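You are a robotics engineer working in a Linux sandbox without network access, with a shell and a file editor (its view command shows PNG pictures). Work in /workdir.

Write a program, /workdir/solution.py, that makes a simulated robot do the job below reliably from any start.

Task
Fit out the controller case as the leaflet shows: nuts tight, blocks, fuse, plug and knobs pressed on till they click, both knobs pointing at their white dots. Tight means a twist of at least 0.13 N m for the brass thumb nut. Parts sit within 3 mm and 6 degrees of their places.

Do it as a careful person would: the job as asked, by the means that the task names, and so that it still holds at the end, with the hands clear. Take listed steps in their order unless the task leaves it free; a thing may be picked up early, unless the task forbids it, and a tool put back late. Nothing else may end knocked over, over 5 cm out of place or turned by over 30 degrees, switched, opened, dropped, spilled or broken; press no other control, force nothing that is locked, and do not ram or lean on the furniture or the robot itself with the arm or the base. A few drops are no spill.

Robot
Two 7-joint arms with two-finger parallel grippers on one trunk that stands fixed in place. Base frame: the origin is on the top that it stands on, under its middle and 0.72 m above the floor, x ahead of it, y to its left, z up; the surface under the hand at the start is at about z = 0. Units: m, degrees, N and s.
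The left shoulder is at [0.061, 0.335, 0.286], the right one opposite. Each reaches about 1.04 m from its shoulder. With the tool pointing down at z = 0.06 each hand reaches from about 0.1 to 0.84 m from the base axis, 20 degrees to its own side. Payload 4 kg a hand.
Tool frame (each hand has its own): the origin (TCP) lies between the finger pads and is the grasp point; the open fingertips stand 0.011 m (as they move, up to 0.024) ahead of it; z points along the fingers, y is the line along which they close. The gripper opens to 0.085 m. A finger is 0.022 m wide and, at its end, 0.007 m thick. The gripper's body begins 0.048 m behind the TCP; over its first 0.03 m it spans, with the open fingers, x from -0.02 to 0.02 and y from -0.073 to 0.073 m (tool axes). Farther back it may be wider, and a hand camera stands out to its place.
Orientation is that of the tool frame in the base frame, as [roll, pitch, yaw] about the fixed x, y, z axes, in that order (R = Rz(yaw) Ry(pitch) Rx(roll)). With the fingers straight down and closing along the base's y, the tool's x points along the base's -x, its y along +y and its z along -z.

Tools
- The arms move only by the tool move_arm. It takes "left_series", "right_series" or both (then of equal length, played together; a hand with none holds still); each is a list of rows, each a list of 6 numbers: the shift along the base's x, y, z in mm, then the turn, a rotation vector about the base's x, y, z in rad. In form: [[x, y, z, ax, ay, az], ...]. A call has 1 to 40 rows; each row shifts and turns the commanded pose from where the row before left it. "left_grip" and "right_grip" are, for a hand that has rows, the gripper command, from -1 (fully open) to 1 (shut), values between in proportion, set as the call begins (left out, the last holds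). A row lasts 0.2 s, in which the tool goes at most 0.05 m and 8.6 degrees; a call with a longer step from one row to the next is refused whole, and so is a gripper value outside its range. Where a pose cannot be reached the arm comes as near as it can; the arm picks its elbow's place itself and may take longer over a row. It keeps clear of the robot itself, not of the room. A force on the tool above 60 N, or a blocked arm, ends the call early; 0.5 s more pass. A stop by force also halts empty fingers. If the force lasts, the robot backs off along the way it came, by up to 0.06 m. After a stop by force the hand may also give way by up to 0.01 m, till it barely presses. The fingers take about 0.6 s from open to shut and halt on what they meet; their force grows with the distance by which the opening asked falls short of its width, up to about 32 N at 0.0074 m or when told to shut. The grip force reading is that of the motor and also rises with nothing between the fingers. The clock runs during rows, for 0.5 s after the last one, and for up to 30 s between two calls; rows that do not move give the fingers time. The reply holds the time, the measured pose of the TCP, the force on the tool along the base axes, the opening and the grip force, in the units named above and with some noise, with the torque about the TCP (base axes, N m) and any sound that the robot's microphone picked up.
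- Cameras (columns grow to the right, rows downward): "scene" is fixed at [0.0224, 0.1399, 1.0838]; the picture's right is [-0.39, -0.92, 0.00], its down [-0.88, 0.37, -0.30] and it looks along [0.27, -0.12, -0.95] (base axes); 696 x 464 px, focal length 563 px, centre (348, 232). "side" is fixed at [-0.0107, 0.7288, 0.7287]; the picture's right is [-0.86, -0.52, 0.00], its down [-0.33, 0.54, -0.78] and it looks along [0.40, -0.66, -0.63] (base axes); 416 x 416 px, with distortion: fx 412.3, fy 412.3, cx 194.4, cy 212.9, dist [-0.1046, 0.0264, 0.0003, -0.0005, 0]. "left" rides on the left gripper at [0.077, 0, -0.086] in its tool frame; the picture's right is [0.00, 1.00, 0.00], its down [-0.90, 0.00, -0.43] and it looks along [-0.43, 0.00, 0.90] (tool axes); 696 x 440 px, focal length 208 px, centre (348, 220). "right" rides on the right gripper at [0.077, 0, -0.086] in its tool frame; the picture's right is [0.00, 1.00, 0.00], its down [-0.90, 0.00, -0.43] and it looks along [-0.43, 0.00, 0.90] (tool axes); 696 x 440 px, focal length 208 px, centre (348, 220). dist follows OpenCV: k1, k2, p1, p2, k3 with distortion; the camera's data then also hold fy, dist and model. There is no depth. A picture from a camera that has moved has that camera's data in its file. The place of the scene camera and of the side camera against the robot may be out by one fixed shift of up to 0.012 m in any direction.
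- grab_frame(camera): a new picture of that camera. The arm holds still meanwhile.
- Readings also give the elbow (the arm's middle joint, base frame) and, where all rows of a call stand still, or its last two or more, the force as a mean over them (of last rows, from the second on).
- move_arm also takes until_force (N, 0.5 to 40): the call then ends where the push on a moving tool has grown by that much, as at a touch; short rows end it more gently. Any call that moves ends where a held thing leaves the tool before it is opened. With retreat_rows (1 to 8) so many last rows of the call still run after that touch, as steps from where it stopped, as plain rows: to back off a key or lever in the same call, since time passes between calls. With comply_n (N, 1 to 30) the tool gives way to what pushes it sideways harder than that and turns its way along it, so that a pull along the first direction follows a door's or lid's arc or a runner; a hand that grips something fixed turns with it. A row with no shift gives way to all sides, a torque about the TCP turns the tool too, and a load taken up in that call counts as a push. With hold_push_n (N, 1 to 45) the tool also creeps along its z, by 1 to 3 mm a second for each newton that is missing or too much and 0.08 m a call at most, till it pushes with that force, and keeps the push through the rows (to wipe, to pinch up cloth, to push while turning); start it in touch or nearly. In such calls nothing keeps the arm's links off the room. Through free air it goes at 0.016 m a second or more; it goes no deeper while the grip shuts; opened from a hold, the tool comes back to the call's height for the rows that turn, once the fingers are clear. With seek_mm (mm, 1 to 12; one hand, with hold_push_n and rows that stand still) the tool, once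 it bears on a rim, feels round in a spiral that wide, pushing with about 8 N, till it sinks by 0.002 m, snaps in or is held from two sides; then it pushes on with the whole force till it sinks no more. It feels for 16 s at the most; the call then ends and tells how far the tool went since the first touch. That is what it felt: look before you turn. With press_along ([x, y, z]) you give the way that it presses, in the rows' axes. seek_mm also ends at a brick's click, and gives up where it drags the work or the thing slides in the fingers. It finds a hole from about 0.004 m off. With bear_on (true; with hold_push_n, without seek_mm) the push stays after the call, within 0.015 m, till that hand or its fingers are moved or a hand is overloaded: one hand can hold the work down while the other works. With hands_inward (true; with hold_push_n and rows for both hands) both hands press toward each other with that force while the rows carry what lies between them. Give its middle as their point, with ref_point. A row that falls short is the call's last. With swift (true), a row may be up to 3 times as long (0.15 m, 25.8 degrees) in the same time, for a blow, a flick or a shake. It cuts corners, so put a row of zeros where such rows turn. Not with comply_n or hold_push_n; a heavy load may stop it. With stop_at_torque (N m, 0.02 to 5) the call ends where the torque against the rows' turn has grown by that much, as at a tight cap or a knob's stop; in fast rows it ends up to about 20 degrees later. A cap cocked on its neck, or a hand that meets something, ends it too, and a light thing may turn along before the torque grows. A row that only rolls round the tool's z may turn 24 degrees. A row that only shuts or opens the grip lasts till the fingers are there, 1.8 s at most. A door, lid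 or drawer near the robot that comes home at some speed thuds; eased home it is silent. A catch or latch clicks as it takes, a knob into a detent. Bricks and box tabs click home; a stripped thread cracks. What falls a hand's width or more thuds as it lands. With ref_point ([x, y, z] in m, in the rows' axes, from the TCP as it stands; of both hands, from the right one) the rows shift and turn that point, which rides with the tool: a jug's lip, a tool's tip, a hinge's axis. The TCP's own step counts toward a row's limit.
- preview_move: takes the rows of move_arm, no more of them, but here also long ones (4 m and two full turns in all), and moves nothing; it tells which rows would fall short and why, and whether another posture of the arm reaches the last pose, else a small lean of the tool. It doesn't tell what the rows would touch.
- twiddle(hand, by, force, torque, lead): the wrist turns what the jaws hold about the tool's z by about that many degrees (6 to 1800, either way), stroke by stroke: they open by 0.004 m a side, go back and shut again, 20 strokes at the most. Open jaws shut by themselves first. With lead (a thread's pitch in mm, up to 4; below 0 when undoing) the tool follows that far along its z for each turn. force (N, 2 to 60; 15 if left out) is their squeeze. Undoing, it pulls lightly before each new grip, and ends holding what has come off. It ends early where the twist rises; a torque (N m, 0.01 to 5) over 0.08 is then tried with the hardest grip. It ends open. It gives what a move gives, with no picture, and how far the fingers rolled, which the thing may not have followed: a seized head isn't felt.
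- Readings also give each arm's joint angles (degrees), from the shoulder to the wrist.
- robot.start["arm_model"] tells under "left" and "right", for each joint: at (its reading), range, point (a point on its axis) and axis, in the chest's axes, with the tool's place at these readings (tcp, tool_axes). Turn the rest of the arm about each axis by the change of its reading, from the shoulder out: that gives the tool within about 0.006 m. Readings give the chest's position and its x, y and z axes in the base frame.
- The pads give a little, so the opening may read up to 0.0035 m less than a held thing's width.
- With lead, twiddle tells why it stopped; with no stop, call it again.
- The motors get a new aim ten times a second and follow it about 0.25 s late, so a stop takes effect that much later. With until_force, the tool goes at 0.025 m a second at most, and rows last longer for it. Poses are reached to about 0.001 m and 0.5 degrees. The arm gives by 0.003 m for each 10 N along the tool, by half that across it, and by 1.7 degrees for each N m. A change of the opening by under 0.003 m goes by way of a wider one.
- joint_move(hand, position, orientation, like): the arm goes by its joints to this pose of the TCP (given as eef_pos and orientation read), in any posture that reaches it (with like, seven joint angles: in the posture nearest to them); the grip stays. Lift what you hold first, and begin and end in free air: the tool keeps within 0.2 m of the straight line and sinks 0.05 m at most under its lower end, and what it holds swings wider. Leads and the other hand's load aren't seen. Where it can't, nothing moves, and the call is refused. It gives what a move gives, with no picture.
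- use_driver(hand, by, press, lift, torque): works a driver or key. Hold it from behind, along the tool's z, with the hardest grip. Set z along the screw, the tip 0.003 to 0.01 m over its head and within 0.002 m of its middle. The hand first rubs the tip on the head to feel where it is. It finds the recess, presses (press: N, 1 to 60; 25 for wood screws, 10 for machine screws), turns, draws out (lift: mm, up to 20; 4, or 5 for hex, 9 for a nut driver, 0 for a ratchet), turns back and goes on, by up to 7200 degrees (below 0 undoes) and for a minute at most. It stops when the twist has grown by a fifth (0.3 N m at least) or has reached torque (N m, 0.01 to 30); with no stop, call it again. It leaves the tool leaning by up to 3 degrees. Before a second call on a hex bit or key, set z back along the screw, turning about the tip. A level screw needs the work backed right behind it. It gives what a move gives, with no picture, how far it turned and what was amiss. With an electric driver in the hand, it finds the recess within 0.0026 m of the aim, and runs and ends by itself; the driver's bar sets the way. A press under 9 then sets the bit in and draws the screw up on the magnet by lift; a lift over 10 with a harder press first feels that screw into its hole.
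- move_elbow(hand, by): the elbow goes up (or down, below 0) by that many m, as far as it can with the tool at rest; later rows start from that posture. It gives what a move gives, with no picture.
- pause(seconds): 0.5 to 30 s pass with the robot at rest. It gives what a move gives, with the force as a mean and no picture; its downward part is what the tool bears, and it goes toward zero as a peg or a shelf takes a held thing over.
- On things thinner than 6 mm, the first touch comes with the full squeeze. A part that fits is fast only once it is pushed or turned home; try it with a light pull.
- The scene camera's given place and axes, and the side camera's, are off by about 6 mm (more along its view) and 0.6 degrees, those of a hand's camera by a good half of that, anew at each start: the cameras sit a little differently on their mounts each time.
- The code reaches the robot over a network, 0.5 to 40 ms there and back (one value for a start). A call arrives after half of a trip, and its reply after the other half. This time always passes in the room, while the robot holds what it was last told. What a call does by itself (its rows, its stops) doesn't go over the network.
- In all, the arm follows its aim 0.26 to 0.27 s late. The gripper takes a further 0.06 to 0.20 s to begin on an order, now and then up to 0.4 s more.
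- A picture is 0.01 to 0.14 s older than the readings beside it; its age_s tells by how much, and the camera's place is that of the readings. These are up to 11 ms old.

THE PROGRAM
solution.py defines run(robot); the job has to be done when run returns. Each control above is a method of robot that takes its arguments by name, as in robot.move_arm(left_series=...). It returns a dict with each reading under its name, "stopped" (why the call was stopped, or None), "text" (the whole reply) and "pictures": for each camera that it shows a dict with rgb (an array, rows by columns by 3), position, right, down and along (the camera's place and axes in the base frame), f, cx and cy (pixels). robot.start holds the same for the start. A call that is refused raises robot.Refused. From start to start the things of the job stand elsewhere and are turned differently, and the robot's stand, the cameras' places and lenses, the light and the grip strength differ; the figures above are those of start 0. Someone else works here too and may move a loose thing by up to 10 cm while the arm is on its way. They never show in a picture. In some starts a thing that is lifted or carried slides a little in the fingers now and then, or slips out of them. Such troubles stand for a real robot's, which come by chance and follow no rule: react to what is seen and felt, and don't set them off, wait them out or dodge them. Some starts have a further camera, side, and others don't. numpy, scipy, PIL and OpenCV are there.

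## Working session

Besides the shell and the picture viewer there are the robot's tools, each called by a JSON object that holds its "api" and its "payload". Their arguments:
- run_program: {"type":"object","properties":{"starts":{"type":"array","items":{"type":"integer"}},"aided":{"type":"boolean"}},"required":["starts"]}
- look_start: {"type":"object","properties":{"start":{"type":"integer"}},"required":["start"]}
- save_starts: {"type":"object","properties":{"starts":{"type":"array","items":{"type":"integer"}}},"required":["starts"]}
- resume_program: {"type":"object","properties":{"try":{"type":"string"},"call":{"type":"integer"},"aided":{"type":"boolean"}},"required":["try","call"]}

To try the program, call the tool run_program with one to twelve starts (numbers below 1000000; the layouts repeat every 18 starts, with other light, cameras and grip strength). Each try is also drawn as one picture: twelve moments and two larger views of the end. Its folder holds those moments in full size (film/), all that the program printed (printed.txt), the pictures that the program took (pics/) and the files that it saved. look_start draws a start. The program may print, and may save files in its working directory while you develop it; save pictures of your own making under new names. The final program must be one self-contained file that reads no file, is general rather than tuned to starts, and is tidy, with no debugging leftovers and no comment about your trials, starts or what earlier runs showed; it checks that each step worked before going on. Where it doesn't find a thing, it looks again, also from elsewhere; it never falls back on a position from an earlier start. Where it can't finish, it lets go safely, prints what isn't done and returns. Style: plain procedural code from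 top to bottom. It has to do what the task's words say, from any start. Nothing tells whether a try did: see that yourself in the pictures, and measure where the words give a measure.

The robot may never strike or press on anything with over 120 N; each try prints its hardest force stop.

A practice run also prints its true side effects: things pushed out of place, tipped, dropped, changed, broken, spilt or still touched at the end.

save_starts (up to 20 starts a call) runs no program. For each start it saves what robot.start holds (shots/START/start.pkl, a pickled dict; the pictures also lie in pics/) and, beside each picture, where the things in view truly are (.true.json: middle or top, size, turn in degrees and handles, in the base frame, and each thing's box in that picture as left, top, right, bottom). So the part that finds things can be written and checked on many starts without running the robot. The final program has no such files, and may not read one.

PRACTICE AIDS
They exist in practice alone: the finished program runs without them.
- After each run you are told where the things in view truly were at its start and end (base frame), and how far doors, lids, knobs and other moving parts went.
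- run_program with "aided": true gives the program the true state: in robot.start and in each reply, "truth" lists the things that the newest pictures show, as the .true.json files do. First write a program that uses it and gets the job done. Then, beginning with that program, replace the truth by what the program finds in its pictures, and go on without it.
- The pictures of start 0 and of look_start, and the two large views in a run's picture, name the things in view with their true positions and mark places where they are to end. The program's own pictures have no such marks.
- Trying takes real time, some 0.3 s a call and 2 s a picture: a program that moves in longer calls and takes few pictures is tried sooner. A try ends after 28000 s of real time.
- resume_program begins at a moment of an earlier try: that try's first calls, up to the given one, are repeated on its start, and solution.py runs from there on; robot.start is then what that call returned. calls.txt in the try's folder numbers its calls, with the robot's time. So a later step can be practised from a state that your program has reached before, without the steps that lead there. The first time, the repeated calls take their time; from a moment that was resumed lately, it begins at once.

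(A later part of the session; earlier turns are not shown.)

View /workdir/tmp/scenes0.png

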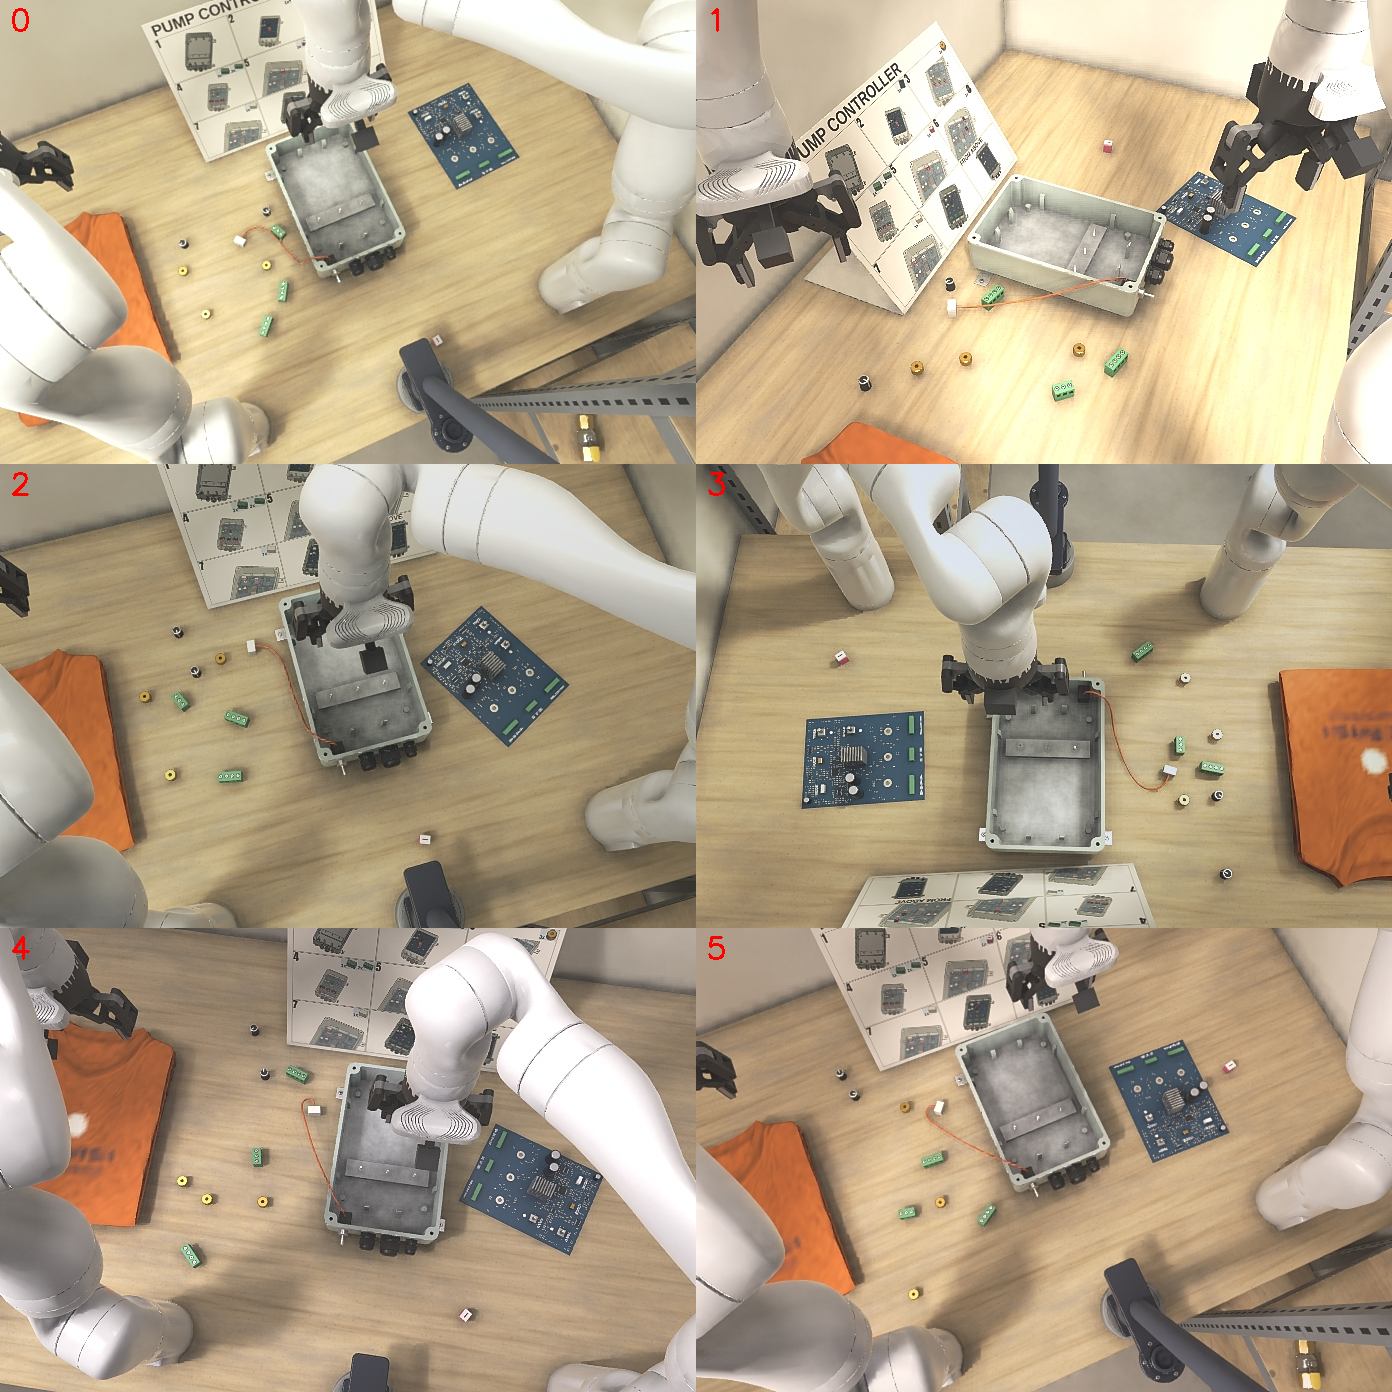

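View /workdir/tmp/scenes1.png

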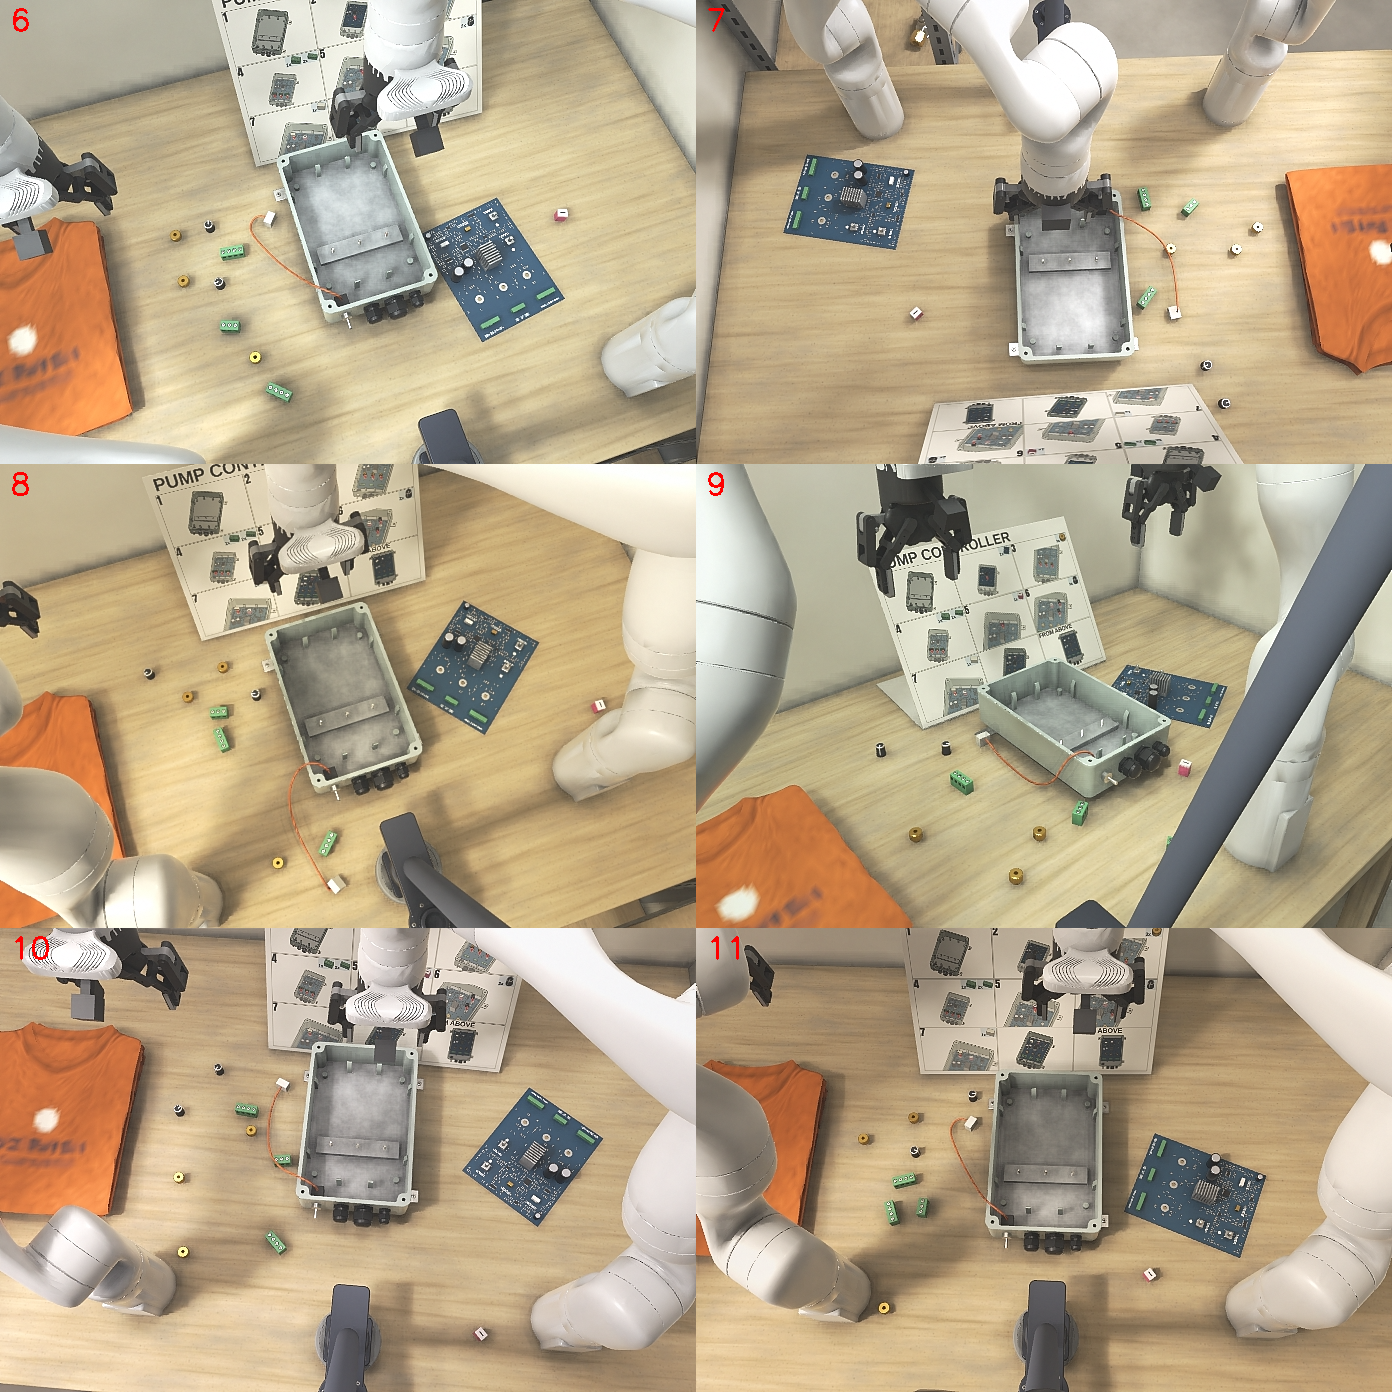

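View /workdir/tmp/scenes2.png

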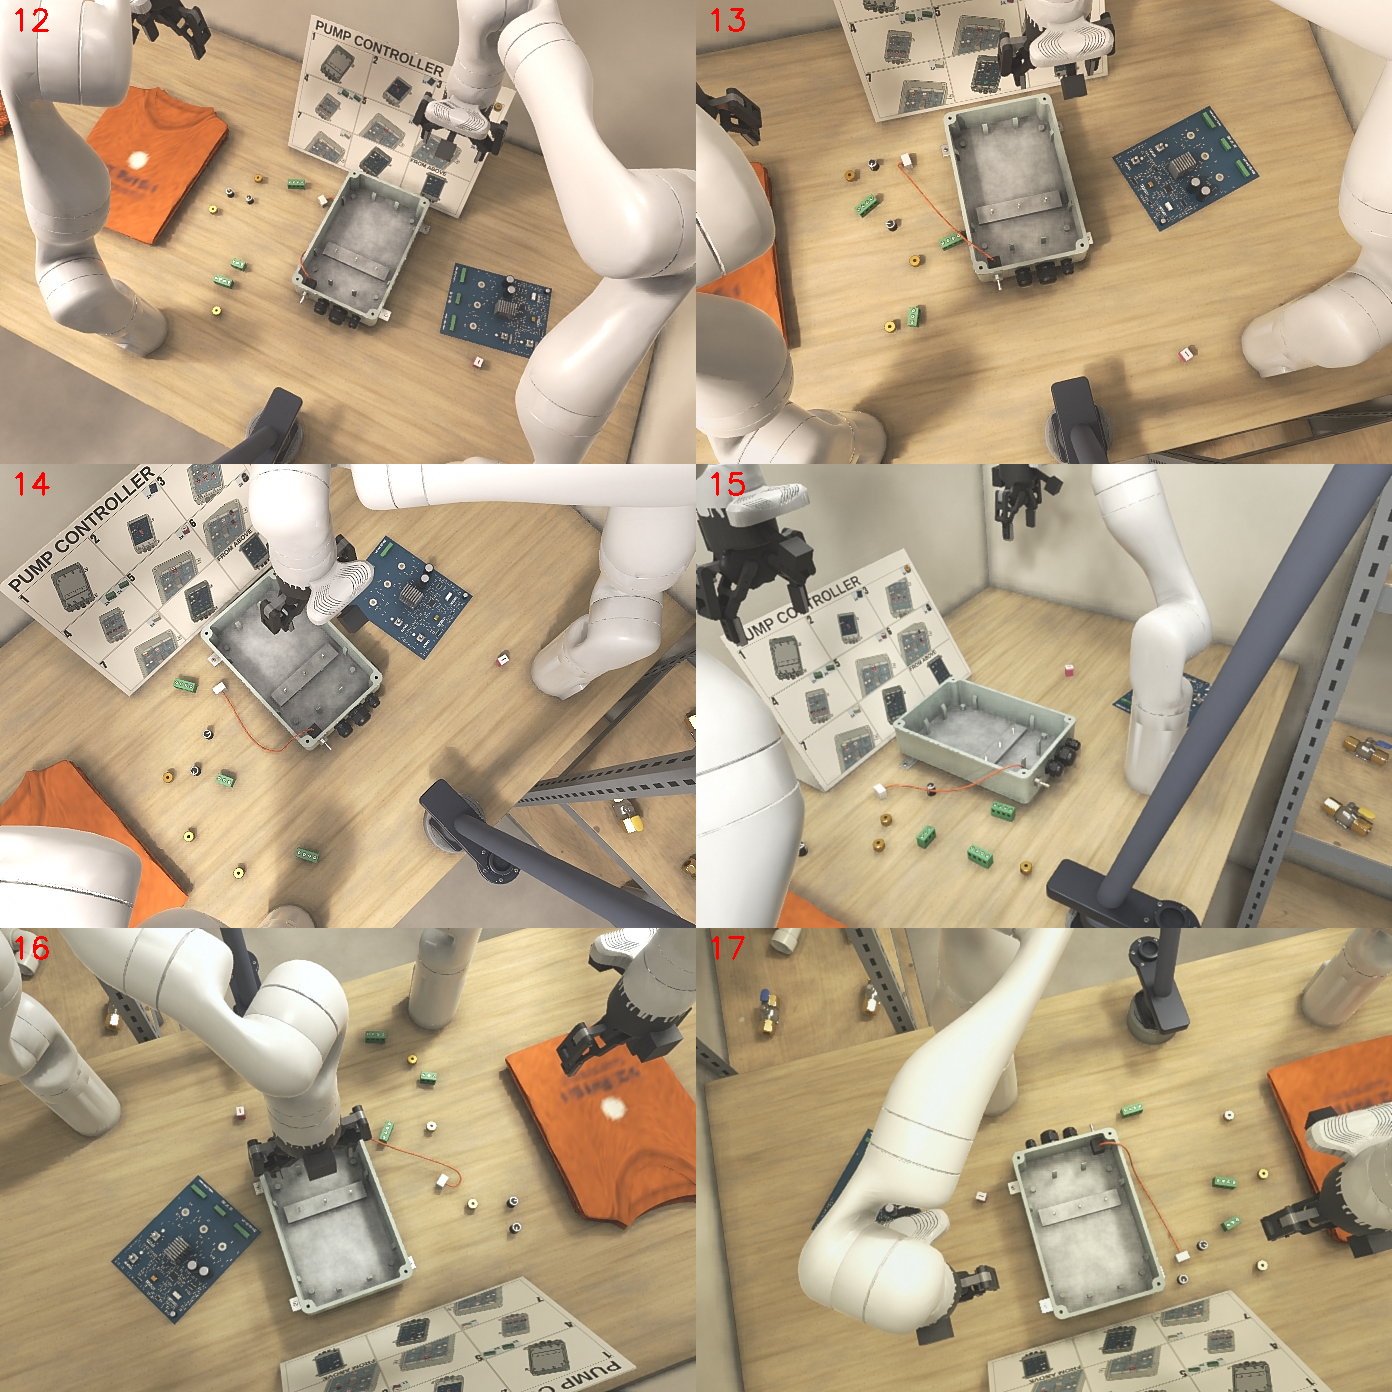

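```bash
cd /workdir; python3 -c "
import json,glob
for s in range(18):
    seen={}
    for f in sorted(glob.glob(f'shots/{s}/pics/*.true.json')):
        for t in json.load(open(f))['things']:
            seen[(t['name'],tuple(t['centre']))]=t
    print('==',s)
    for k,t in sorted(seen.items()):
        if 'shirt' in k[0]: continue
        print('  ',k[0][:14].ljust(14),t['centre'],t.get('yaw'),t.get('tilt'), t.get('size') if s<2 else '', end=';' )
    print()
"
```

```text
== 0
   brass thumb nu [0.282, 0.323, 0.008] -88.0 0 [0.018, 0.018, 0.015];   brass thumb nu [0.326, 0.183, 0.008] 108.0 0 [0.018, 0.018, 0.015];   brass thumb nu [0.379, 0.336, 0.008] 110.0 0 [0.018, 0.018, 0.015];   circuit board  [0.431, -0.301, 0.018] -85.0 0 [0.155, 0.203, 0.036];   controller lea [0.679, 0.01, 0.133] -90.0 0 [0.42, 0.193, 0.265];   cube fuse      [0.064, -0.058, 0.011] 6.0 0 [0.016, 0.013, 0.022];   four-way termi [0.216, 0.226, 0.011] -41.0 0 [0.038, 0.015, 0.021];   four-way termi [0.265, 0.173, 0.011] -29.0 0 [0.038, 0.015, 0.021];   orange switch  [0.335, 0.132, 0.03] None None None;   pointer knob   [0.431, 0.143, 0.01] -65.0 0 [0.015, 0.015, 0.019];   pointer knob   [0.433, 0.318, 0.01] -153.0 0 [0.015, 0.015, 0.019];   switch plug    [0.393, 0.213, 0.009] 40.0 0 [0.021, 0.013, 0.018];   three-way term [0.381, 0.137, 0.011] -152.0 0 [0.029, 0.015, 0.021];
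== 1
   brass thumb nu [0.518, -0.362, 0.008] 97.0 0 [0.018, 0.018, 0.015];   brass thumb nu [0.565, -0.203, 0.008] 137.0 0 [0.018, 0.018, 0.015];   brass thumb nu [0.576, -0.134, 0.008] -148.0 0 [0.018, 0.018, 0.015];   circuit board  [0.689, -0.728, 0.018] -62.0 0 [0.155, 0.203, 0.036];   cube fuse      [0.941, -0.615, 0.011] -125.0 0 [0.016, 0.013, 0.022];   four-way termi [0.477, -0.402, 0.011] -63.0 0 [0.038, 0.015, 0.021];   four-way termi [0.658, -0.276, 0.011] -60.0 0 [0.038, 0.015, 0.021];   orange switch  [0.607, -0.344, 0.045] None None None;   pointer knob   [0.58, -0.06, 0.01] -47.0 0 [0.015, 0.015, 0.019];   pointer knob   [0.711, -0.222, 0.01] -172.0 0 [0.015, 0.015, 0.019];   switch plug    [0.663, -0.211, 0.009] -17.0 1 [0.021, 0.013, 0.018];   three-way term [0.464, -0.313, 0.011] -94.0 0 [0.029, 0.015, 0.021];
== 2
   brass thumb nu [0.312, 0.337, 0.008] 61.0 0 ;   brass thumb nu [0.452, 0.353, 0.008] -62.0 0 ;   brass thumb nu [0.485, 0.218, 0.008] 92.0 0 ;   circuit board  [0.339, -0.224, 0.018] -61.0 0 ;   controller lea [0.679, 0.01, 0.133] -90.0 0 ;   cube fuse      [0.107, -0.027, 0.011] 69.0 0 ;   four-way termi [0.284, 0.245, 0.011] 78.0 0 ;   four-way termi [0.375, 0.214, 0.011] -126.0 0 ;   orange switch  [0.377, 0.11, 0.038] None None ;   pointer knob   [0.474, 0.264, 0.01] -73.0 0 ;   pointer knob   [0.552, 0.279, 0.01] -83.0 0 ;   switch plug    [0.491, 0.162, 0.009] -6.0 0 ;   three-way term [0.428, 0.297, 0.011] 24.0 0 ;
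== 3
   brass thumb nu [0.227, 0.247, 0.008] 52.0 0 ;   brass thumb nu [0.328, 0.297, 0.008] -7.0 0 ;   brass thumb nu [0.441, 0.236, 0.008] 128.0 0 ;   circuit board  [0.384, -0.3, 0.018] -174.0 0 ;   controller lea [0.656, -0.051, 0.133] -86.0 0 ;   cube fuse      [0.205, -0.359, 0.011] 128.0 0 ;   four-way termi [0.179, 0.174, 0.011] -51.0 0 ;   four-way termi [0.387, 0.284, 0.011] 80.0 0 ;   orange switch  [0.35, 0.134, 0.03] None None ;   pointer knob   [0.432, 0.292, 0.01] 144.0 0 ;   pointer knob   [0.556, 0.297, 0.01] -29.0 0 ;   switch plug    [0.393, 0.214, 0.009] 74.0 0 ;   three-way term [0.349, 0.232, 0.011] -2.0 0 ;
== 4
   brass thumb nu [0.28, 0.304, 0.008] 165.0 0 ;   brass thumb nu [0.289, 0.21, 0.008] -54.0 0 ;   brass thumb nu [0.305, 0.351, 0.008] -38.0 0 ;   circuit board  [0.381, -0.238, 0.018] 161.0 0 ;   controller lea [0.679, 0.01, 0.133] -90.0 0 ;   cube fuse      [0.154, -0.143, 0.011] 147.0 0 ;   four-way termi [0.184, 0.31, 0.011] -136.0 0 ;   four-way termi [0.525, 0.191, 0.011] -110.0 0 ;   orange switch  [0.381, 0.128, 0.046] None None ;   pointer knob   [0.518, 0.248, 0.01] 111.0 0 ;   pointer knob   [0.6, 0.282, 0.01] -129.0 0 ;   switch plug    [0.462, 0.15, 0.009] 100.0 0 ;   three-way term [0.364, 0.233, 0.011] 12.0 0 ;
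== 5
   brass thumb nu [0.169, 0.325, 0.008] 67.0 0 ;   brass thumb nu [0.298, 0.227, 0.008] -81.0 0 ;   brass thumb nu [0.491, 0.223, 0.008] -32.0 0 ;   circuit board  [0.313, -0.232, 0.018] 88.0 0 ;   controller lea [0.669, 0.028, 0.133] -92.0 0 ;   cube fuse      [0.322, -0.362, 0.011] 99.0 0 ;   four-way termi [0.245, 0.161, 0.011] -58.0 0 ;   four-way termi [0.375, 0.212, 0.011] -95.0 0 ;   orange switch  [0.372, 0.138, 0.041] None None ;   pointer knob   [0.551, 0.301, 0.01] -15.0 0 ;   pointer knob   [0.6, 0.31, 0.01] 88.0 0 ;   switch plug    [0.464, 0.165, 0.009] 141.0 0 ;   three-way term [0.303, 0.287, 0.011] -103.0 0 ;
== 6
   brass thumb nu [0.243, 0.218, 0.008] -113.0 0 ;   brass thumb nu [0.398, 0.297, 0.008] 86.0 0 ;   brass thumb nu [0.481, 0.293, 0.008] -154.0 0 ;   circuit board  [0.272, -0.185, 0.018] -81.0 0 ;   controller lea [0.656, -0.081, 0.133] -93.0 0 ;   cube fuse      [0.317, -0.33, 0.011] -110.0 0 ;   four-way termi [0.181, 0.197, 0.011] -132.0 0 ;   four-way termi [0.422, 0.21, 0.011] -97.0 0 ;   orange switch  [0.371, 0.13, 0.038] None None ;   pointer knob   [0.377, 0.243, 0.01] -173.0 0 ;   pointer knob   [0.48, 0.236, 0.01] 77.0 0 ;   switch plug    [0.462, 0.136, 0.009] 141.0 0 ;   three-way term [0.302, 0.243, 0.011] -110.0 0 ;
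== 7
   brass thumb nu [0.311, 0.347, 0.008] -123.0 0 ;   brass thumb nu [0.344, 0.189, 0.008] -148.0 0 ;   brass thumb nu [0.35, 0.303, 0.008] 74.0 0 ;   circuit board  [0.226, -0.376, 0.018] -11.0 0 ;   controller lea [0.677, -0.008, 0.133] -88.0 0 ;   cube fuse      [0.44, -0.251, 0.011] 132.0 0 ;   four-way termi [0.249, 0.152, 0.011] 8.0 0 ;   four-way termi [0.429, 0.138, 0.011] 139.0 0 ;   orange switch  [0.354, 0.149, 0.042] None None ;   pointer knob   [0.547, 0.226, 0.01] 26.0 0 ;   pointer knob   [0.608, 0.247, 0.01] -159.0 0 ;   switch plug    [0.456, 0.183, 0.007] 9.0 90 ;   three-way term [0.268, 0.232, 0.011] -46.0 0 ;
== 8
   brass thumb nu [0.076, 0.187, 0.008] 179.0 0 ;   brass thumb nu [0.388, 0.254, 0.008] -34.0 0 ;   brass thumb nu [0.422, 0.184, 0.008] 94.0 0 ;   circuit board  [0.29, -0.234, 0.018] -141.0 0 ;   controller lea [0.575, -0.006, 0.133] -92.0 0 ;   cube fuse      [0.149, -0.403, 0.011] 177.0 0 ;   four-way termi [0.079, 0.105, 0.011] 135.0 0 ;   four-way termi [0.297, 0.219, 0.011] -174.0 0 ;   orange switch  [0.12, 0.122, 0.043] None None ;   pointer knob   [0.356, 0.144, 0.01] 175.0 0 ;   pointer knob   [0.452, 0.308, 0.01] -159.0 0 ;   switch plug    [0.016, 0.111, 0.012] -159.0 44 ;   three-way term [0.343, 0.211, 0.011] -105.0 0 ;
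== 9
   brass thumb nu [0.216, -0.038, 0.008] -136.0 0 ;   brass thumb nu [0.255, -0.109, 0.008] 158.0 0 ;   brass thumb nu [0.361, 0.021, 0.008] 71.0 0 ;   circuit board  [0.395, -0.533, 0.018] -65.0 0 ;   controller lea [0.664, -0.336, 0.133] -93.0 0 ;   cube fuse      [0.219, -0.373, 0.011] -160.0 0 ;   four-way termi [0.113, -0.234, 0.011] 34.0 0 ;   four-way termi [0.412, -0.087, 0.011] 5.0 0 ;   orange switch  [0.354, -0.187, 0.029] None None ;   pointer knob   [0.503, -0.118, 0.01] -53.0 0 ;   pointer knob   [0.566, -0.034, 0.01] -126.0 0 ;   switch plug    [0.485, -0.178, 0.009] -92.0 0 ;   three-way term [0.248, -0.178, 0.011] 118.0 0 ;
== 10
   brass thumb nu [0.118, 0.279, 0.008] 115.0 0 ;   brass thumb nu [0.243, 0.308, 0.008] -161.0 0 ;   brass thumb nu [0.338, 0.197, 0.008] 112.0 0 ;   circuit board  [0.337, -0.292, 0.018] 55.0 0 ;   controller lea [0.592, -0.025, 0.133] -92.0 0 ;   cube fuse      [0.028, -0.203, 0.011] -138.0 0 ;   four-way termi [0.146, 0.131, 0.011] -135.0 0 ;   four-way termi [0.376, 0.21, 0.011] -96.0 0 ;   orange switch  [0.304, 0.137, 0.034] None None ;   pointer knob   [0.366, 0.329, 0.01] 42.0 0 ;   pointer knob   [0.452, 0.271, 0.01] -121.0 0 ;   switch plug    [0.43, 0.152, 0.009] -115.0 0 ;   three-way term [0.287, 0.137, 0.011] -81.0 0 ;
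== 11
   brass thumb nu [0.037, 0.257, 0.008] -84.0 0 ;   brass thumb nu [0.325, 0.33, 0.008] -62.0 0 ;   brass thumb nu [0.368, 0.247, 0.008] 21.0 0 ;   circuit board  [0.249, -0.246, 0.018] 159.0 0 ;   controller lea [0.562, 0.039, 0.133] -88.0 0 ;   cube fuse      [0.105, -0.162, 0.011] 38.0 0 ;   four-way termi [0.193, 0.264, 0.011] 21.0 0 ;   four-way termi [0.251, 0.25, 0.011] -73.0 0 ;   orange switch  [0.268, 0.134, 0.038] None None ;   pointer knob   [0.305, 0.238, 0.01] -21.0 0 ;   pointer knob   [0.415, 0.146, 0.01] -2.0 0 ;   switch plug    [0.361, 0.145, 0.009] 150.0 0 ;   three-way term [0.204, 0.213, 0.011] -4.0 0 ;
== 12
   brass thumb nu [0.155, 0.218, 0.008] -40.0 0 ;   brass thumb nu [0.345, 0.342, 0.008] 118.0 0 ;   brass thumb nu [0.454, 0.292, 0.008] 141.0 0 ;   circuit board  [0.401, -0.288, 0.018] -171.0 0 ;   controller lea [0.655, 0.064, 0.133] -91.0 0 ;   cube fuse      [0.283, -0.287, 0.011] 178.0 0 ;   four-way termi [0.214, 0.238, 0.011] -84.0 0 ;   four-way termi [0.478, 0.209, 0.011] -67.0 0 ;   orange switch  [0.377, 0.101, 0.038] None None ;   pointer knob   [0.396, 0.331, 0.01] 130.0 0 ;   pointer knob   [0.401, 0.284, 0.01] -97.0 0 ;   switch plug    [0.466, 0.137, 0.009] 55.0 0 ;   three-way term [0.259, 0.229, 0.011] -87.0 0 ;
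== 13
   brass thumb nu [0.221, 0.25, 0.008] 106.0 0 ;   brass thumb nu [0.318, 0.194, 0.008] 116.0 0 ;   brass thumb nu [0.49, 0.277, 0.008] -81.0 0 ;   circuit board  [0.383, -0.286, 0.018] 16.0 0 ;   controller lea [0.679, 0.01, 0.133] -90.0 0 ;   cube fuse      [0.075, -0.192, 0.011] 23.0 0 ;   four-way termi [0.339, 0.13, 0.011] 103.0 0 ;   four-way termi [0.43, 0.257, 0.011] -59.0 0 ;   orange switch  [0.381, 0.136, 0.044] None None ;   pointer knob   [0.388, 0.222, 0.01] 160.0 0 ;   pointer knob   [0.502, 0.235, 0.01] -112.0 0 ;   switch plug    [0.495, 0.178, 0.009] -172.0 0 ;   three-way term [0.228, 0.211, 0.011] -17.0 0 ;
== 14
   brass thumb nu [0.19, 0.324, 0.008] -27.0 0 ;   brass thumb nu [0.294, 0.346, 0.008] 168.0 0 ;   brass thumb nu [0.396, 0.307, 0.008] 15.0 0 ;   circuit board  [0.353, -0.23, 0.018] 99.0 0 ;   controller lea [0.66, 0.059, 0.133] -88.0 0 ;   cube fuse      [0.141, -0.269, 0.011] -103.0 0 ;   four-way termi [0.132, 0.219, 0.011] 30.0 0 ;   four-way termi [0.501, 0.179, 0.011] -149.0 0 ;   orange switch  [0.334, 0.128, 0.03] None None ;   pointer knob   [0.372, 0.265, 0.01] -140.0 0 ;   pointer knob   [0.406, 0.207, 0.01] -9.0 0 ;   switch plug    [0.454, 0.137, 0.009] -97.0 0 ;   three-way term [0.323, 0.238, 0.011] -154.0 0 ;
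== 15
   brass thumb nu [0.147, -0.05, 0.008] 66.0 0 ;   brass thumb nu [0.366, 0.024, 0.008] 104.0 0 ;   brass thumb nu [0.392, -0.02, 0.008] 65.0 0 ;   circuit board  [0.108, -0.574, 0.018] 167.0 0 ;   controller lea [0.619, -0.231, 0.133] -91.0 0 ;   cube fuse      [0.335, -0.548, 0.011] 42.0 0 ;   four-way termi [0.218, -0.033, 0.011] -1.0 0 ;   four-way termi [0.237, -0.126, 0.011] -173.0 0 ;   orange switch  [0.324, -0.123, 0.038] None None ;   pointer knob   [0.371, -0.11, 0.01] -177.0 0 ;   pointer knob   [0.465, 0.088, 0.01] -60.0 0 ;   switch plug    [0.443, -0.063, 0.009] -18.0 0 ;   three-way term [0.312, -0.023, 0.011] -89.0 0 ;
== 16
   brass thumb nu [0.155, 0.251, 0.008] 179.0 0 ;   brass thumb nu [0.291, 0.234, 0.008] -153.0 0 ;   brass thumb nu [0.447, 0.248, 0.008] 170.0 0 ;   circuit board  [0.354, -0.234, 0.018] -151.0 0 ;   controller lea [0.682, 0.068, 0.133] -90.0 0 ;   cube fuse      [0.153, -0.079, 0.011] 170.0 0 ;   four-way termi [0.087, 0.203, 0.011] -111.0 0 ;   four-way termi [0.275, 0.154, 0.011] -41.0 0 ;   orange switch  [0.337, 0.167, 0.041] None None ;   pointer knob   [0.467, 0.314, 0.01] 162.0 0 ;   pointer knob   [0.51, 0.3, 0.01] 64.0 0 ;   switch plug    [0.392, 0.214, 0.009] 127.0 0 ;   three-way term [0.2, 0.265, 0.011] 63.0 0 ;
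== 17
   brass thumb nu [0.222, 0.069, 0.008] 41.0 0 ;   brass thumb nu [0.341, 0.089, 0.008] 29.0 0 ;   brass thumb nu [0.489, 0.029, 0.008] -14.0 0 ;   circuit board  [0.195, -0.571, 0.018] -130.0 0 ;   controller lea [0.61, -0.243, 0.133] -90.0 0 ;   cube fuse      [0.249, -0.397, 0.011] -121.0 0 ;   four-way termi [0.165, -0.097, 0.011] -88.0 0 ;   four-way termi [0.338, 0.018, 0.011] -114.0 0 ;   orange switch  [0.309, -0.128, 0.03] None None ;   pointer knob   [0.43, -0.056, 0.01] 146.0 0 ;   pointer knob   [0.475, -0.107, 0.01] 74.0 0 ;   switch plug    [0.439, -0.095, 0.009] -84.0 0 ;   three-way term [0.408, 0.004, 0.011] -77.0 0 ;
```

```bash
cd /workdir; cat > lib0.py <<'EOF'
import numpy as np
from scipy.spatial.transform import Rotation as Rot

def pose(r, hand):
    return np.array(r[hand+'_eef_pos'],float), Rot.from_euler('xyz', r[hand+'_orientation'], degrees=True).as_matrix()

def down(yaw=0.0, pitch=0.0):
    """tool down; yaw 0: camera on the robot's side looking ahead; pitch>0 tips fingers ahead"""
    return Rot.from_euler('z',yaw,degrees=True).as_matrix() @ Rot.from_euler('y',-pitch,degrees=True).as_matrix() @ np.diag([-1.,1,-1])

class S: last=None

def go(robot, hand, p, R=None, grip=None, step=0.04, **kw):
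    p0,R0=pose(S.last,hand)
    if R is None: R=R0
    d=np.array(p)-p0
    rv=Rot.from_matrix(R@R0.T).as_rotvec()
    n=int(max(1,np.ceil(np.linalg.norm(d)/step),np.ceil(np.degrees(np.linalg.norm(rv))/8)))
    rows=[list(d/n*1000)+list(rv/n)]*n
    a={hand+'_series':rows}
    if grip is not None: a[hand+'_grip']=grip
    S.last=robot.move_arm(**a,**kw)
    p1,R1=pose(S.last,hand)
    print('go',hand,np.round(p,4),'err mm',np.round((p1-p)*1000,1),'deg',np.round(np.degrees(Rot.from_matrix(R1@R.T).as_rotvec()),2),S.last['stopped'],'t',S.last['time_s'],'pics',list(S.last.get('pictures',{})), 'q',S.last[hand+'_joint angles'])
    return S.last

def cam_to(robot,hand,target,R,dist):
    along=R@np.array([-0.43,0,0.903])
    c=np.array(target)-along*dist
    return go(robot,hand,c-R@np.array([0.077,0,-0.086]),R)
EOF
cat > solution.py <<'EOF'
import sys; sys.path.insert(0,'/workdir')
from lib0 import *
def run(robot):
    S.last=robot.start
    print([m for m in dir(robot) if not m.startswith('_')])
    base=np.array([0.5825,0.01,0.0]); up=np.array([0.455,0,0.89])
    R=down(0,37)
    cam_to(robot,'right',base+up*0.2,R,0.3)
    print(S.last['text'])
    r=robot.grab_frame(camera='right'); print(r.keys(), r['text'])
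    for h in (0.25,0.17,0.09):
        for y in (0.15,0.01,-0.13):
            cam_to(robot,'right',base+up*h+np.array([0,y-0.01,0]),R,0.17 if h>0.1 else 0.19)
            robot.grab_frame(camera='right')
EOF
```

```text
(no output)
```

{"api": "run_program", "payload": {"starts": [0]}}

```text
start 0: the program ran to its end; ended at 20 s after 20 calls; force stops 0; side effects: none; picture: runs/002_start0/film.png
truly, at the start (base frame, m): circuit board middle [0.431, -0.301, 0.018], turned -85.0 degrees; brass thumb nut middle [0.282, 0.323, 0.008], turned -88.0 degrees; brass thumb nut middle [0.379, 0.336, 0.008], turned 110.0 degrees; brass thumb nut middle [0.326, 0.183, 0.008], turned 108.0 degrees; four-way terminal block middle [0.216, 0.226, 0.011], turned -41.0 degrees; three-way terminal block middle [0.381, 0.137, 0.011], turned -152.0 degrees; four-way terminal block middle [0.265, 0.173, 0.011], turned -29.0 degrees; pointer knob middle [0.431, 0.143, 0.01], turned -65.0 degrees; pointer knob middle [0.433, 0.318, 0.01], turned -153.0 degrees; cube fuse middle [0.064, -0.058, 0.011], turned 6.0 degrees; switch plug middle [0.393, 0.213, 0.009], turned 40.0 degrees; folded orange t-shirt middle [0.399, 0.548, 0.029], turned -89.0 degrees; folded orange t-shirt middle [0.406, 0.551, 0.009], turned -91.0 degrees; orange switch lead middle [0.335, 0.132, 0.03]; controller leaflet middle [0.679, 0.01, 0.133], turned -90.0 degrees
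truly, at the end (base frame, m): circuit board middle [0.431, -0.301, 0.018], turned -85.0 degrees; brass thumb nut middle [0.282, 0.323, 0.008], turned -88.0 degrees; brass thumb nut middle [0.379, 0.336, 0.008], turned 110.0 degrees; brass thumb nut middle [0.326, 0.183, 0.008], turned 108.0 degrees; four-way terminal block middle [0.216, 0.226, 0.011], turned -41.0 degrees; three-way terminal block middle [0.381, 0.137, 0.011], turned -152.0 degrees; four-way terminal block middle [0.265, 0.173, 0.011], turned -29.0 degrees; pointer knob middle [0.431, 0.143, 0.01], turned -65.0 degrees; pointer knob middle [0.433, 0.318, 0.01], turned -153.0 degrees; cube fuse middle [0.064, -0.058, 0.011], turned 6.0 degrees; switch plug middle [0.393, 0.213, 0.009], turned 40.0 degrees; controller leaflet middle [0.679, 0.01, 0.133], turned -90.0 degrees; folded orange t-shirt middle [0.399, 0.548, 0.029], turned -89.0 degrees; folded orange t-shirt middle [0.406, 0.551, 0.009], turned -91.0 degrees; orange switch lead middle [0.335, 0.132, 0.03]
['Refused', 'start']
go right [0.5207 0.01   0.2944] err mm [0.3 0.9 0.4] deg [-0.08  0.1   0.14] None t 1.6 pics [] q [57.4, 21.4, 9.1, 94.2, 35.1, 44.8, 109.5]
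time_s: 1.6
left_eef_pos: [0.4531, 0.4331, 0.347]
left_orientation: [180.0, 0.0, 180.0]
left_ft_force: [-0.4, -0.1, 1.3]
left_torque: [0.02, 0.0, 0.0]
left_finger_gap: 0.0852
left_grip_force: 0.1
left_joint angles: [8.7, 13.6, 30.9, 85.0, -7.0, 83.3, -157.7]
left_elbow: [0.1612, 0.3233, 0.694]
right_eef_pos: [0.521, 0.0109, 0.2948]
right_orientation: [-179.9, 36.9, -179.8]
right_ft_force: [0.1, 0.5, 0.5]
right_torque: [-0.01, 0.0, -0.03]
right_finger_gap: 0.0851
right_grip_force: 0.2
right_joint angles: [57.4, 21.4, 9.1, 94.2, 35.1, 44.8, 109.5]
right_elbow: [0.1471, -0.2034, 0.6766]
right joints allow a turn about the tool's z of: [360.0, -70.0]
chest position: [-0.0001, 0.0001, 0.286]
chest axes: [[1.0, 0.0, 0.0], [0.0, 1.0, 0.0], [0.0, 0.0, 1.0]]
dict_keys(['stopped', 'text', 'taken', 'pictures']) taken
go right [0.6587 0.15   0.2788] err mm [2.  1.2 2.2] deg [ 0.08  0.1  -0.04] None t 3.4 pics [] q [50.9, 49.9, 5.2, 45.2, 26.1, 61.6, 123.7]
go right [0.6587 0.01   0.2788] err mm [-3.9 -1.2 -4. ] deg [ 0.16 -0.2   0.02] None t 4.8 pics [] q [43.5, 34.1, 6.8, 77.0, 27.9, 42.3, 124.8]
go right [ 0.6587 -0.13    0.2788] err mm [ 3.5 -0.5 -1.2] deg [ 0.16 -0.1   0.02] None t 6.2 pics [] q [28.8, 25.2, 4.9, 91.6, 24.7, 31.3, 137.5]
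go right [0.6223 0.15   0.2076] err mm [-1.7 -1.9  4.2] deg [-0.24  0.   -0.18] None t 9.2 pics [] q [55.9, 48.1, 8.8, 62.1, 29.1, 49.7, 113.4]
go right [0.6223 0.01   0.2076] err mm [-0.9  0.8 -1.8] deg [-0.08 -0.1   0.04] None t 11.6 pics [] q [49.5, 35.8, 11.8, 88.4, 33.1, 31.9, 113.8]
go right [ 0.6223 -0.13    0.2076] err mm [0.8 0.3 3.7] deg [0.16 0.2  0.12] None t 13.0 pics [] q [35.7, 26.5, 11.3, 104.1, 33.6, 19.4, 124.2]
go right [0.5682 0.15   0.1456] err mm [-2.4  0.7 -1.1] deg [-0.16 -0.1  -0.02] None t 16.0 pics [] q [64.2, 48.9, 15.1, 75.2, 30.7, 39.3, 102.7]
go right [0.5682 0.01   0.1456] err mm [ 2.8 -0.4 -5.1] deg [0.  0.2 0. ] None t 18.2 pics [] q [60.3, 38.7, 21.8, 100.1, 36.9, 20.6, 101.5]
go right [ 0.5682 -0.13    0.1456] err mm [-5.2  0.2  2.7] deg [0.16 0.2  0.02] None t 19.6 pics [] q [55.0, 30.5, 31.7, 118.5, 46.9, 3.6, 102.3]
```

```bash
cd /workdir; ls -R runs/002_start0 | head -80; cat runs/002_start0/calls.txt; python3 -c "
import cv2,glob,numpy as np
fs=sorted(glob.glob('runs/002_start0/pics/*_right.png'))
print(fs)
im=cv2.imread(fs[-10]); cv2.imwrite('tmp/a.png',cv2.resize(im[::-1,::-1],None,fx=2,fy=2,interpolation=cv2.INTER_CUBIC))
"
```

```text
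runs/002_start0:
calls.txt
film
film.png
pics
printed.txt
solution.py

runs/002_start0/film:
00_0s.png
01_0s.png
02_6s.png
03_6s.png
04_6s.png
05_12s.png
06_12s.png
07_18s.png
08_18s.png
09_18s.png
10_20s.png
11_20s.png

runs/002_start0/pics:
000_left.json
000_left.png
000_right.json
000_right.png
000_scene.json
000_scene.png
000_side.json
000_side.png
002_right.json
002_right.png
004_right.json
004_right.png
006_right.json
006_right.png
009_right.json
009_right.png
011_right.json
011_right.png
014_right.json
014_right.png
016_right.json
016_right.png
018_right.json
018_right.png
021_right.json
021_right.png
023_right.json
023_right.png
1 1.6 s move_arm
2 1.6 s grab_frame
3 3.4 s move_arm
4 3.4 s grab_frame
5 4.8 s move_arm
6 4.8 s grab_frame
7 6.2 s move_arm
8 6.2 s grab_frame
9 9.2 s move_arm
10 9.2 s grab_frame
11 11.6 s move_arm
12 11.6 s grab_frame
13 13.0 s move_arm
14 13.0 s grab_frame
15 16.0 s move_arm
16 16.0 s grab_frame
17 18.2 s move_arm
18 18.2 s grab_frame
19 19.6 s move_arm
20 19.6 s grab_frame
['runs/002_start0/pics/000_right.png', 'runs/002_start0/pics/002_right.png', 'runs/002_start0/pics/004_right.png', 'runs/002_start0/pics/006_right.png', 'runs/002_start0/pics/009_right.png', 'runs/002_start0/pics/011_right.png', 'runs/002_start0/pics/014_right.png', 'runs/002_start0/pics/016_right.png', 'runs/002_start0/pics/018_right.png', 'runs/002_start0/pics/021_right.png', 'runs/002_start0/pics/023_right.png']
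```

View /workdir/tmp/a.png

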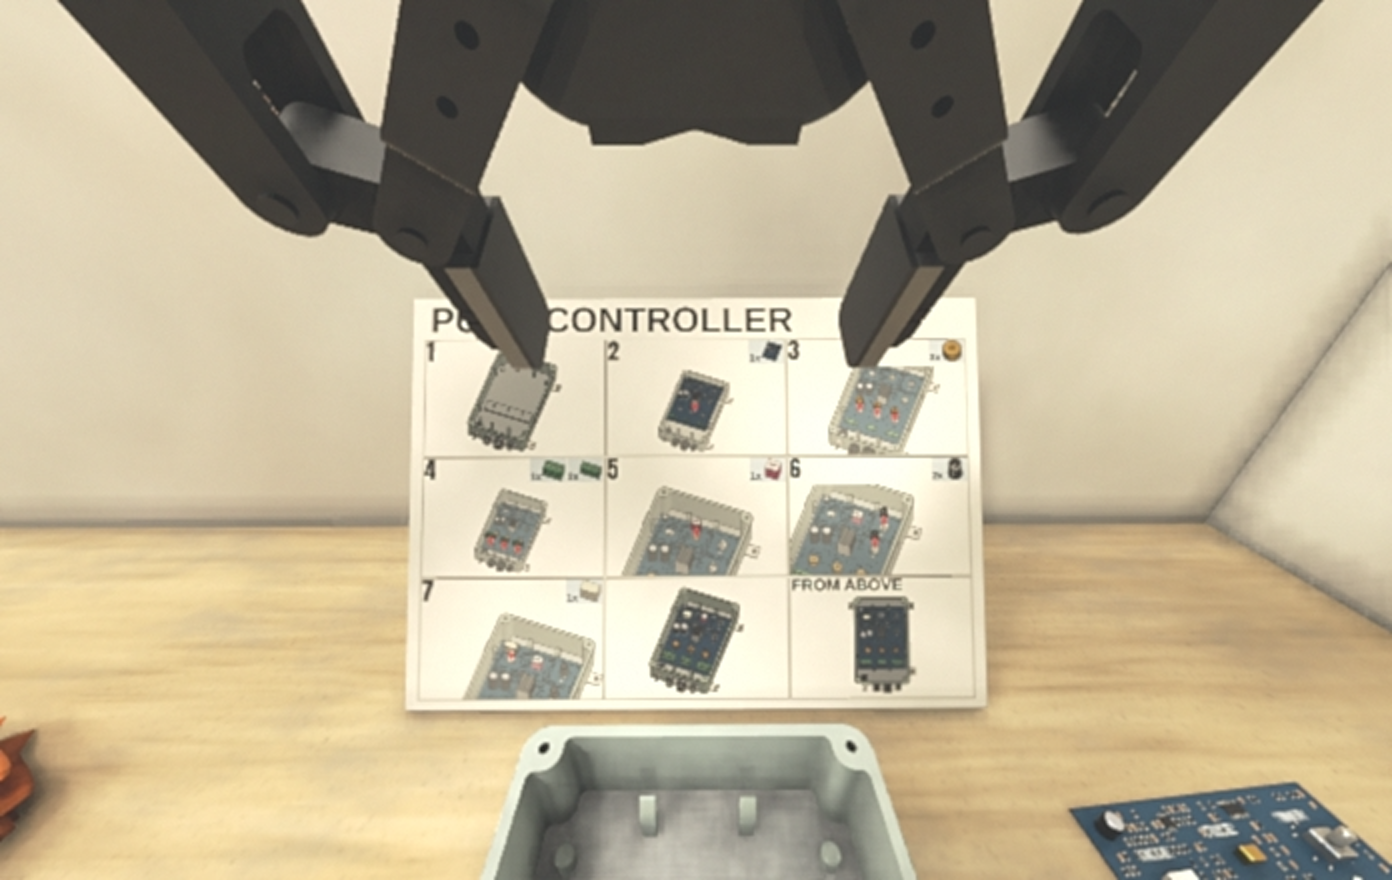

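```bash
cd /workdir; python3 -c "
import cv2,glob,numpy as np
fs=sorted(glob.glob('runs/002_start0/pics/*_right.png'))[2:]
t=[]
for f in fs:
    im=cv2.imread(f)[::-1,::-1]
    t.append(cv2.resize(im[150:320,238:458],None,fx=3,fy=3,interpolation=cv2.INTER_CUBIC))
cv2.imwrite('tmp/a.png',np.vstack([np.hstack(t[i*3:i*3+3]) for i in range(3)]))
"
```

```text
(no output)
```

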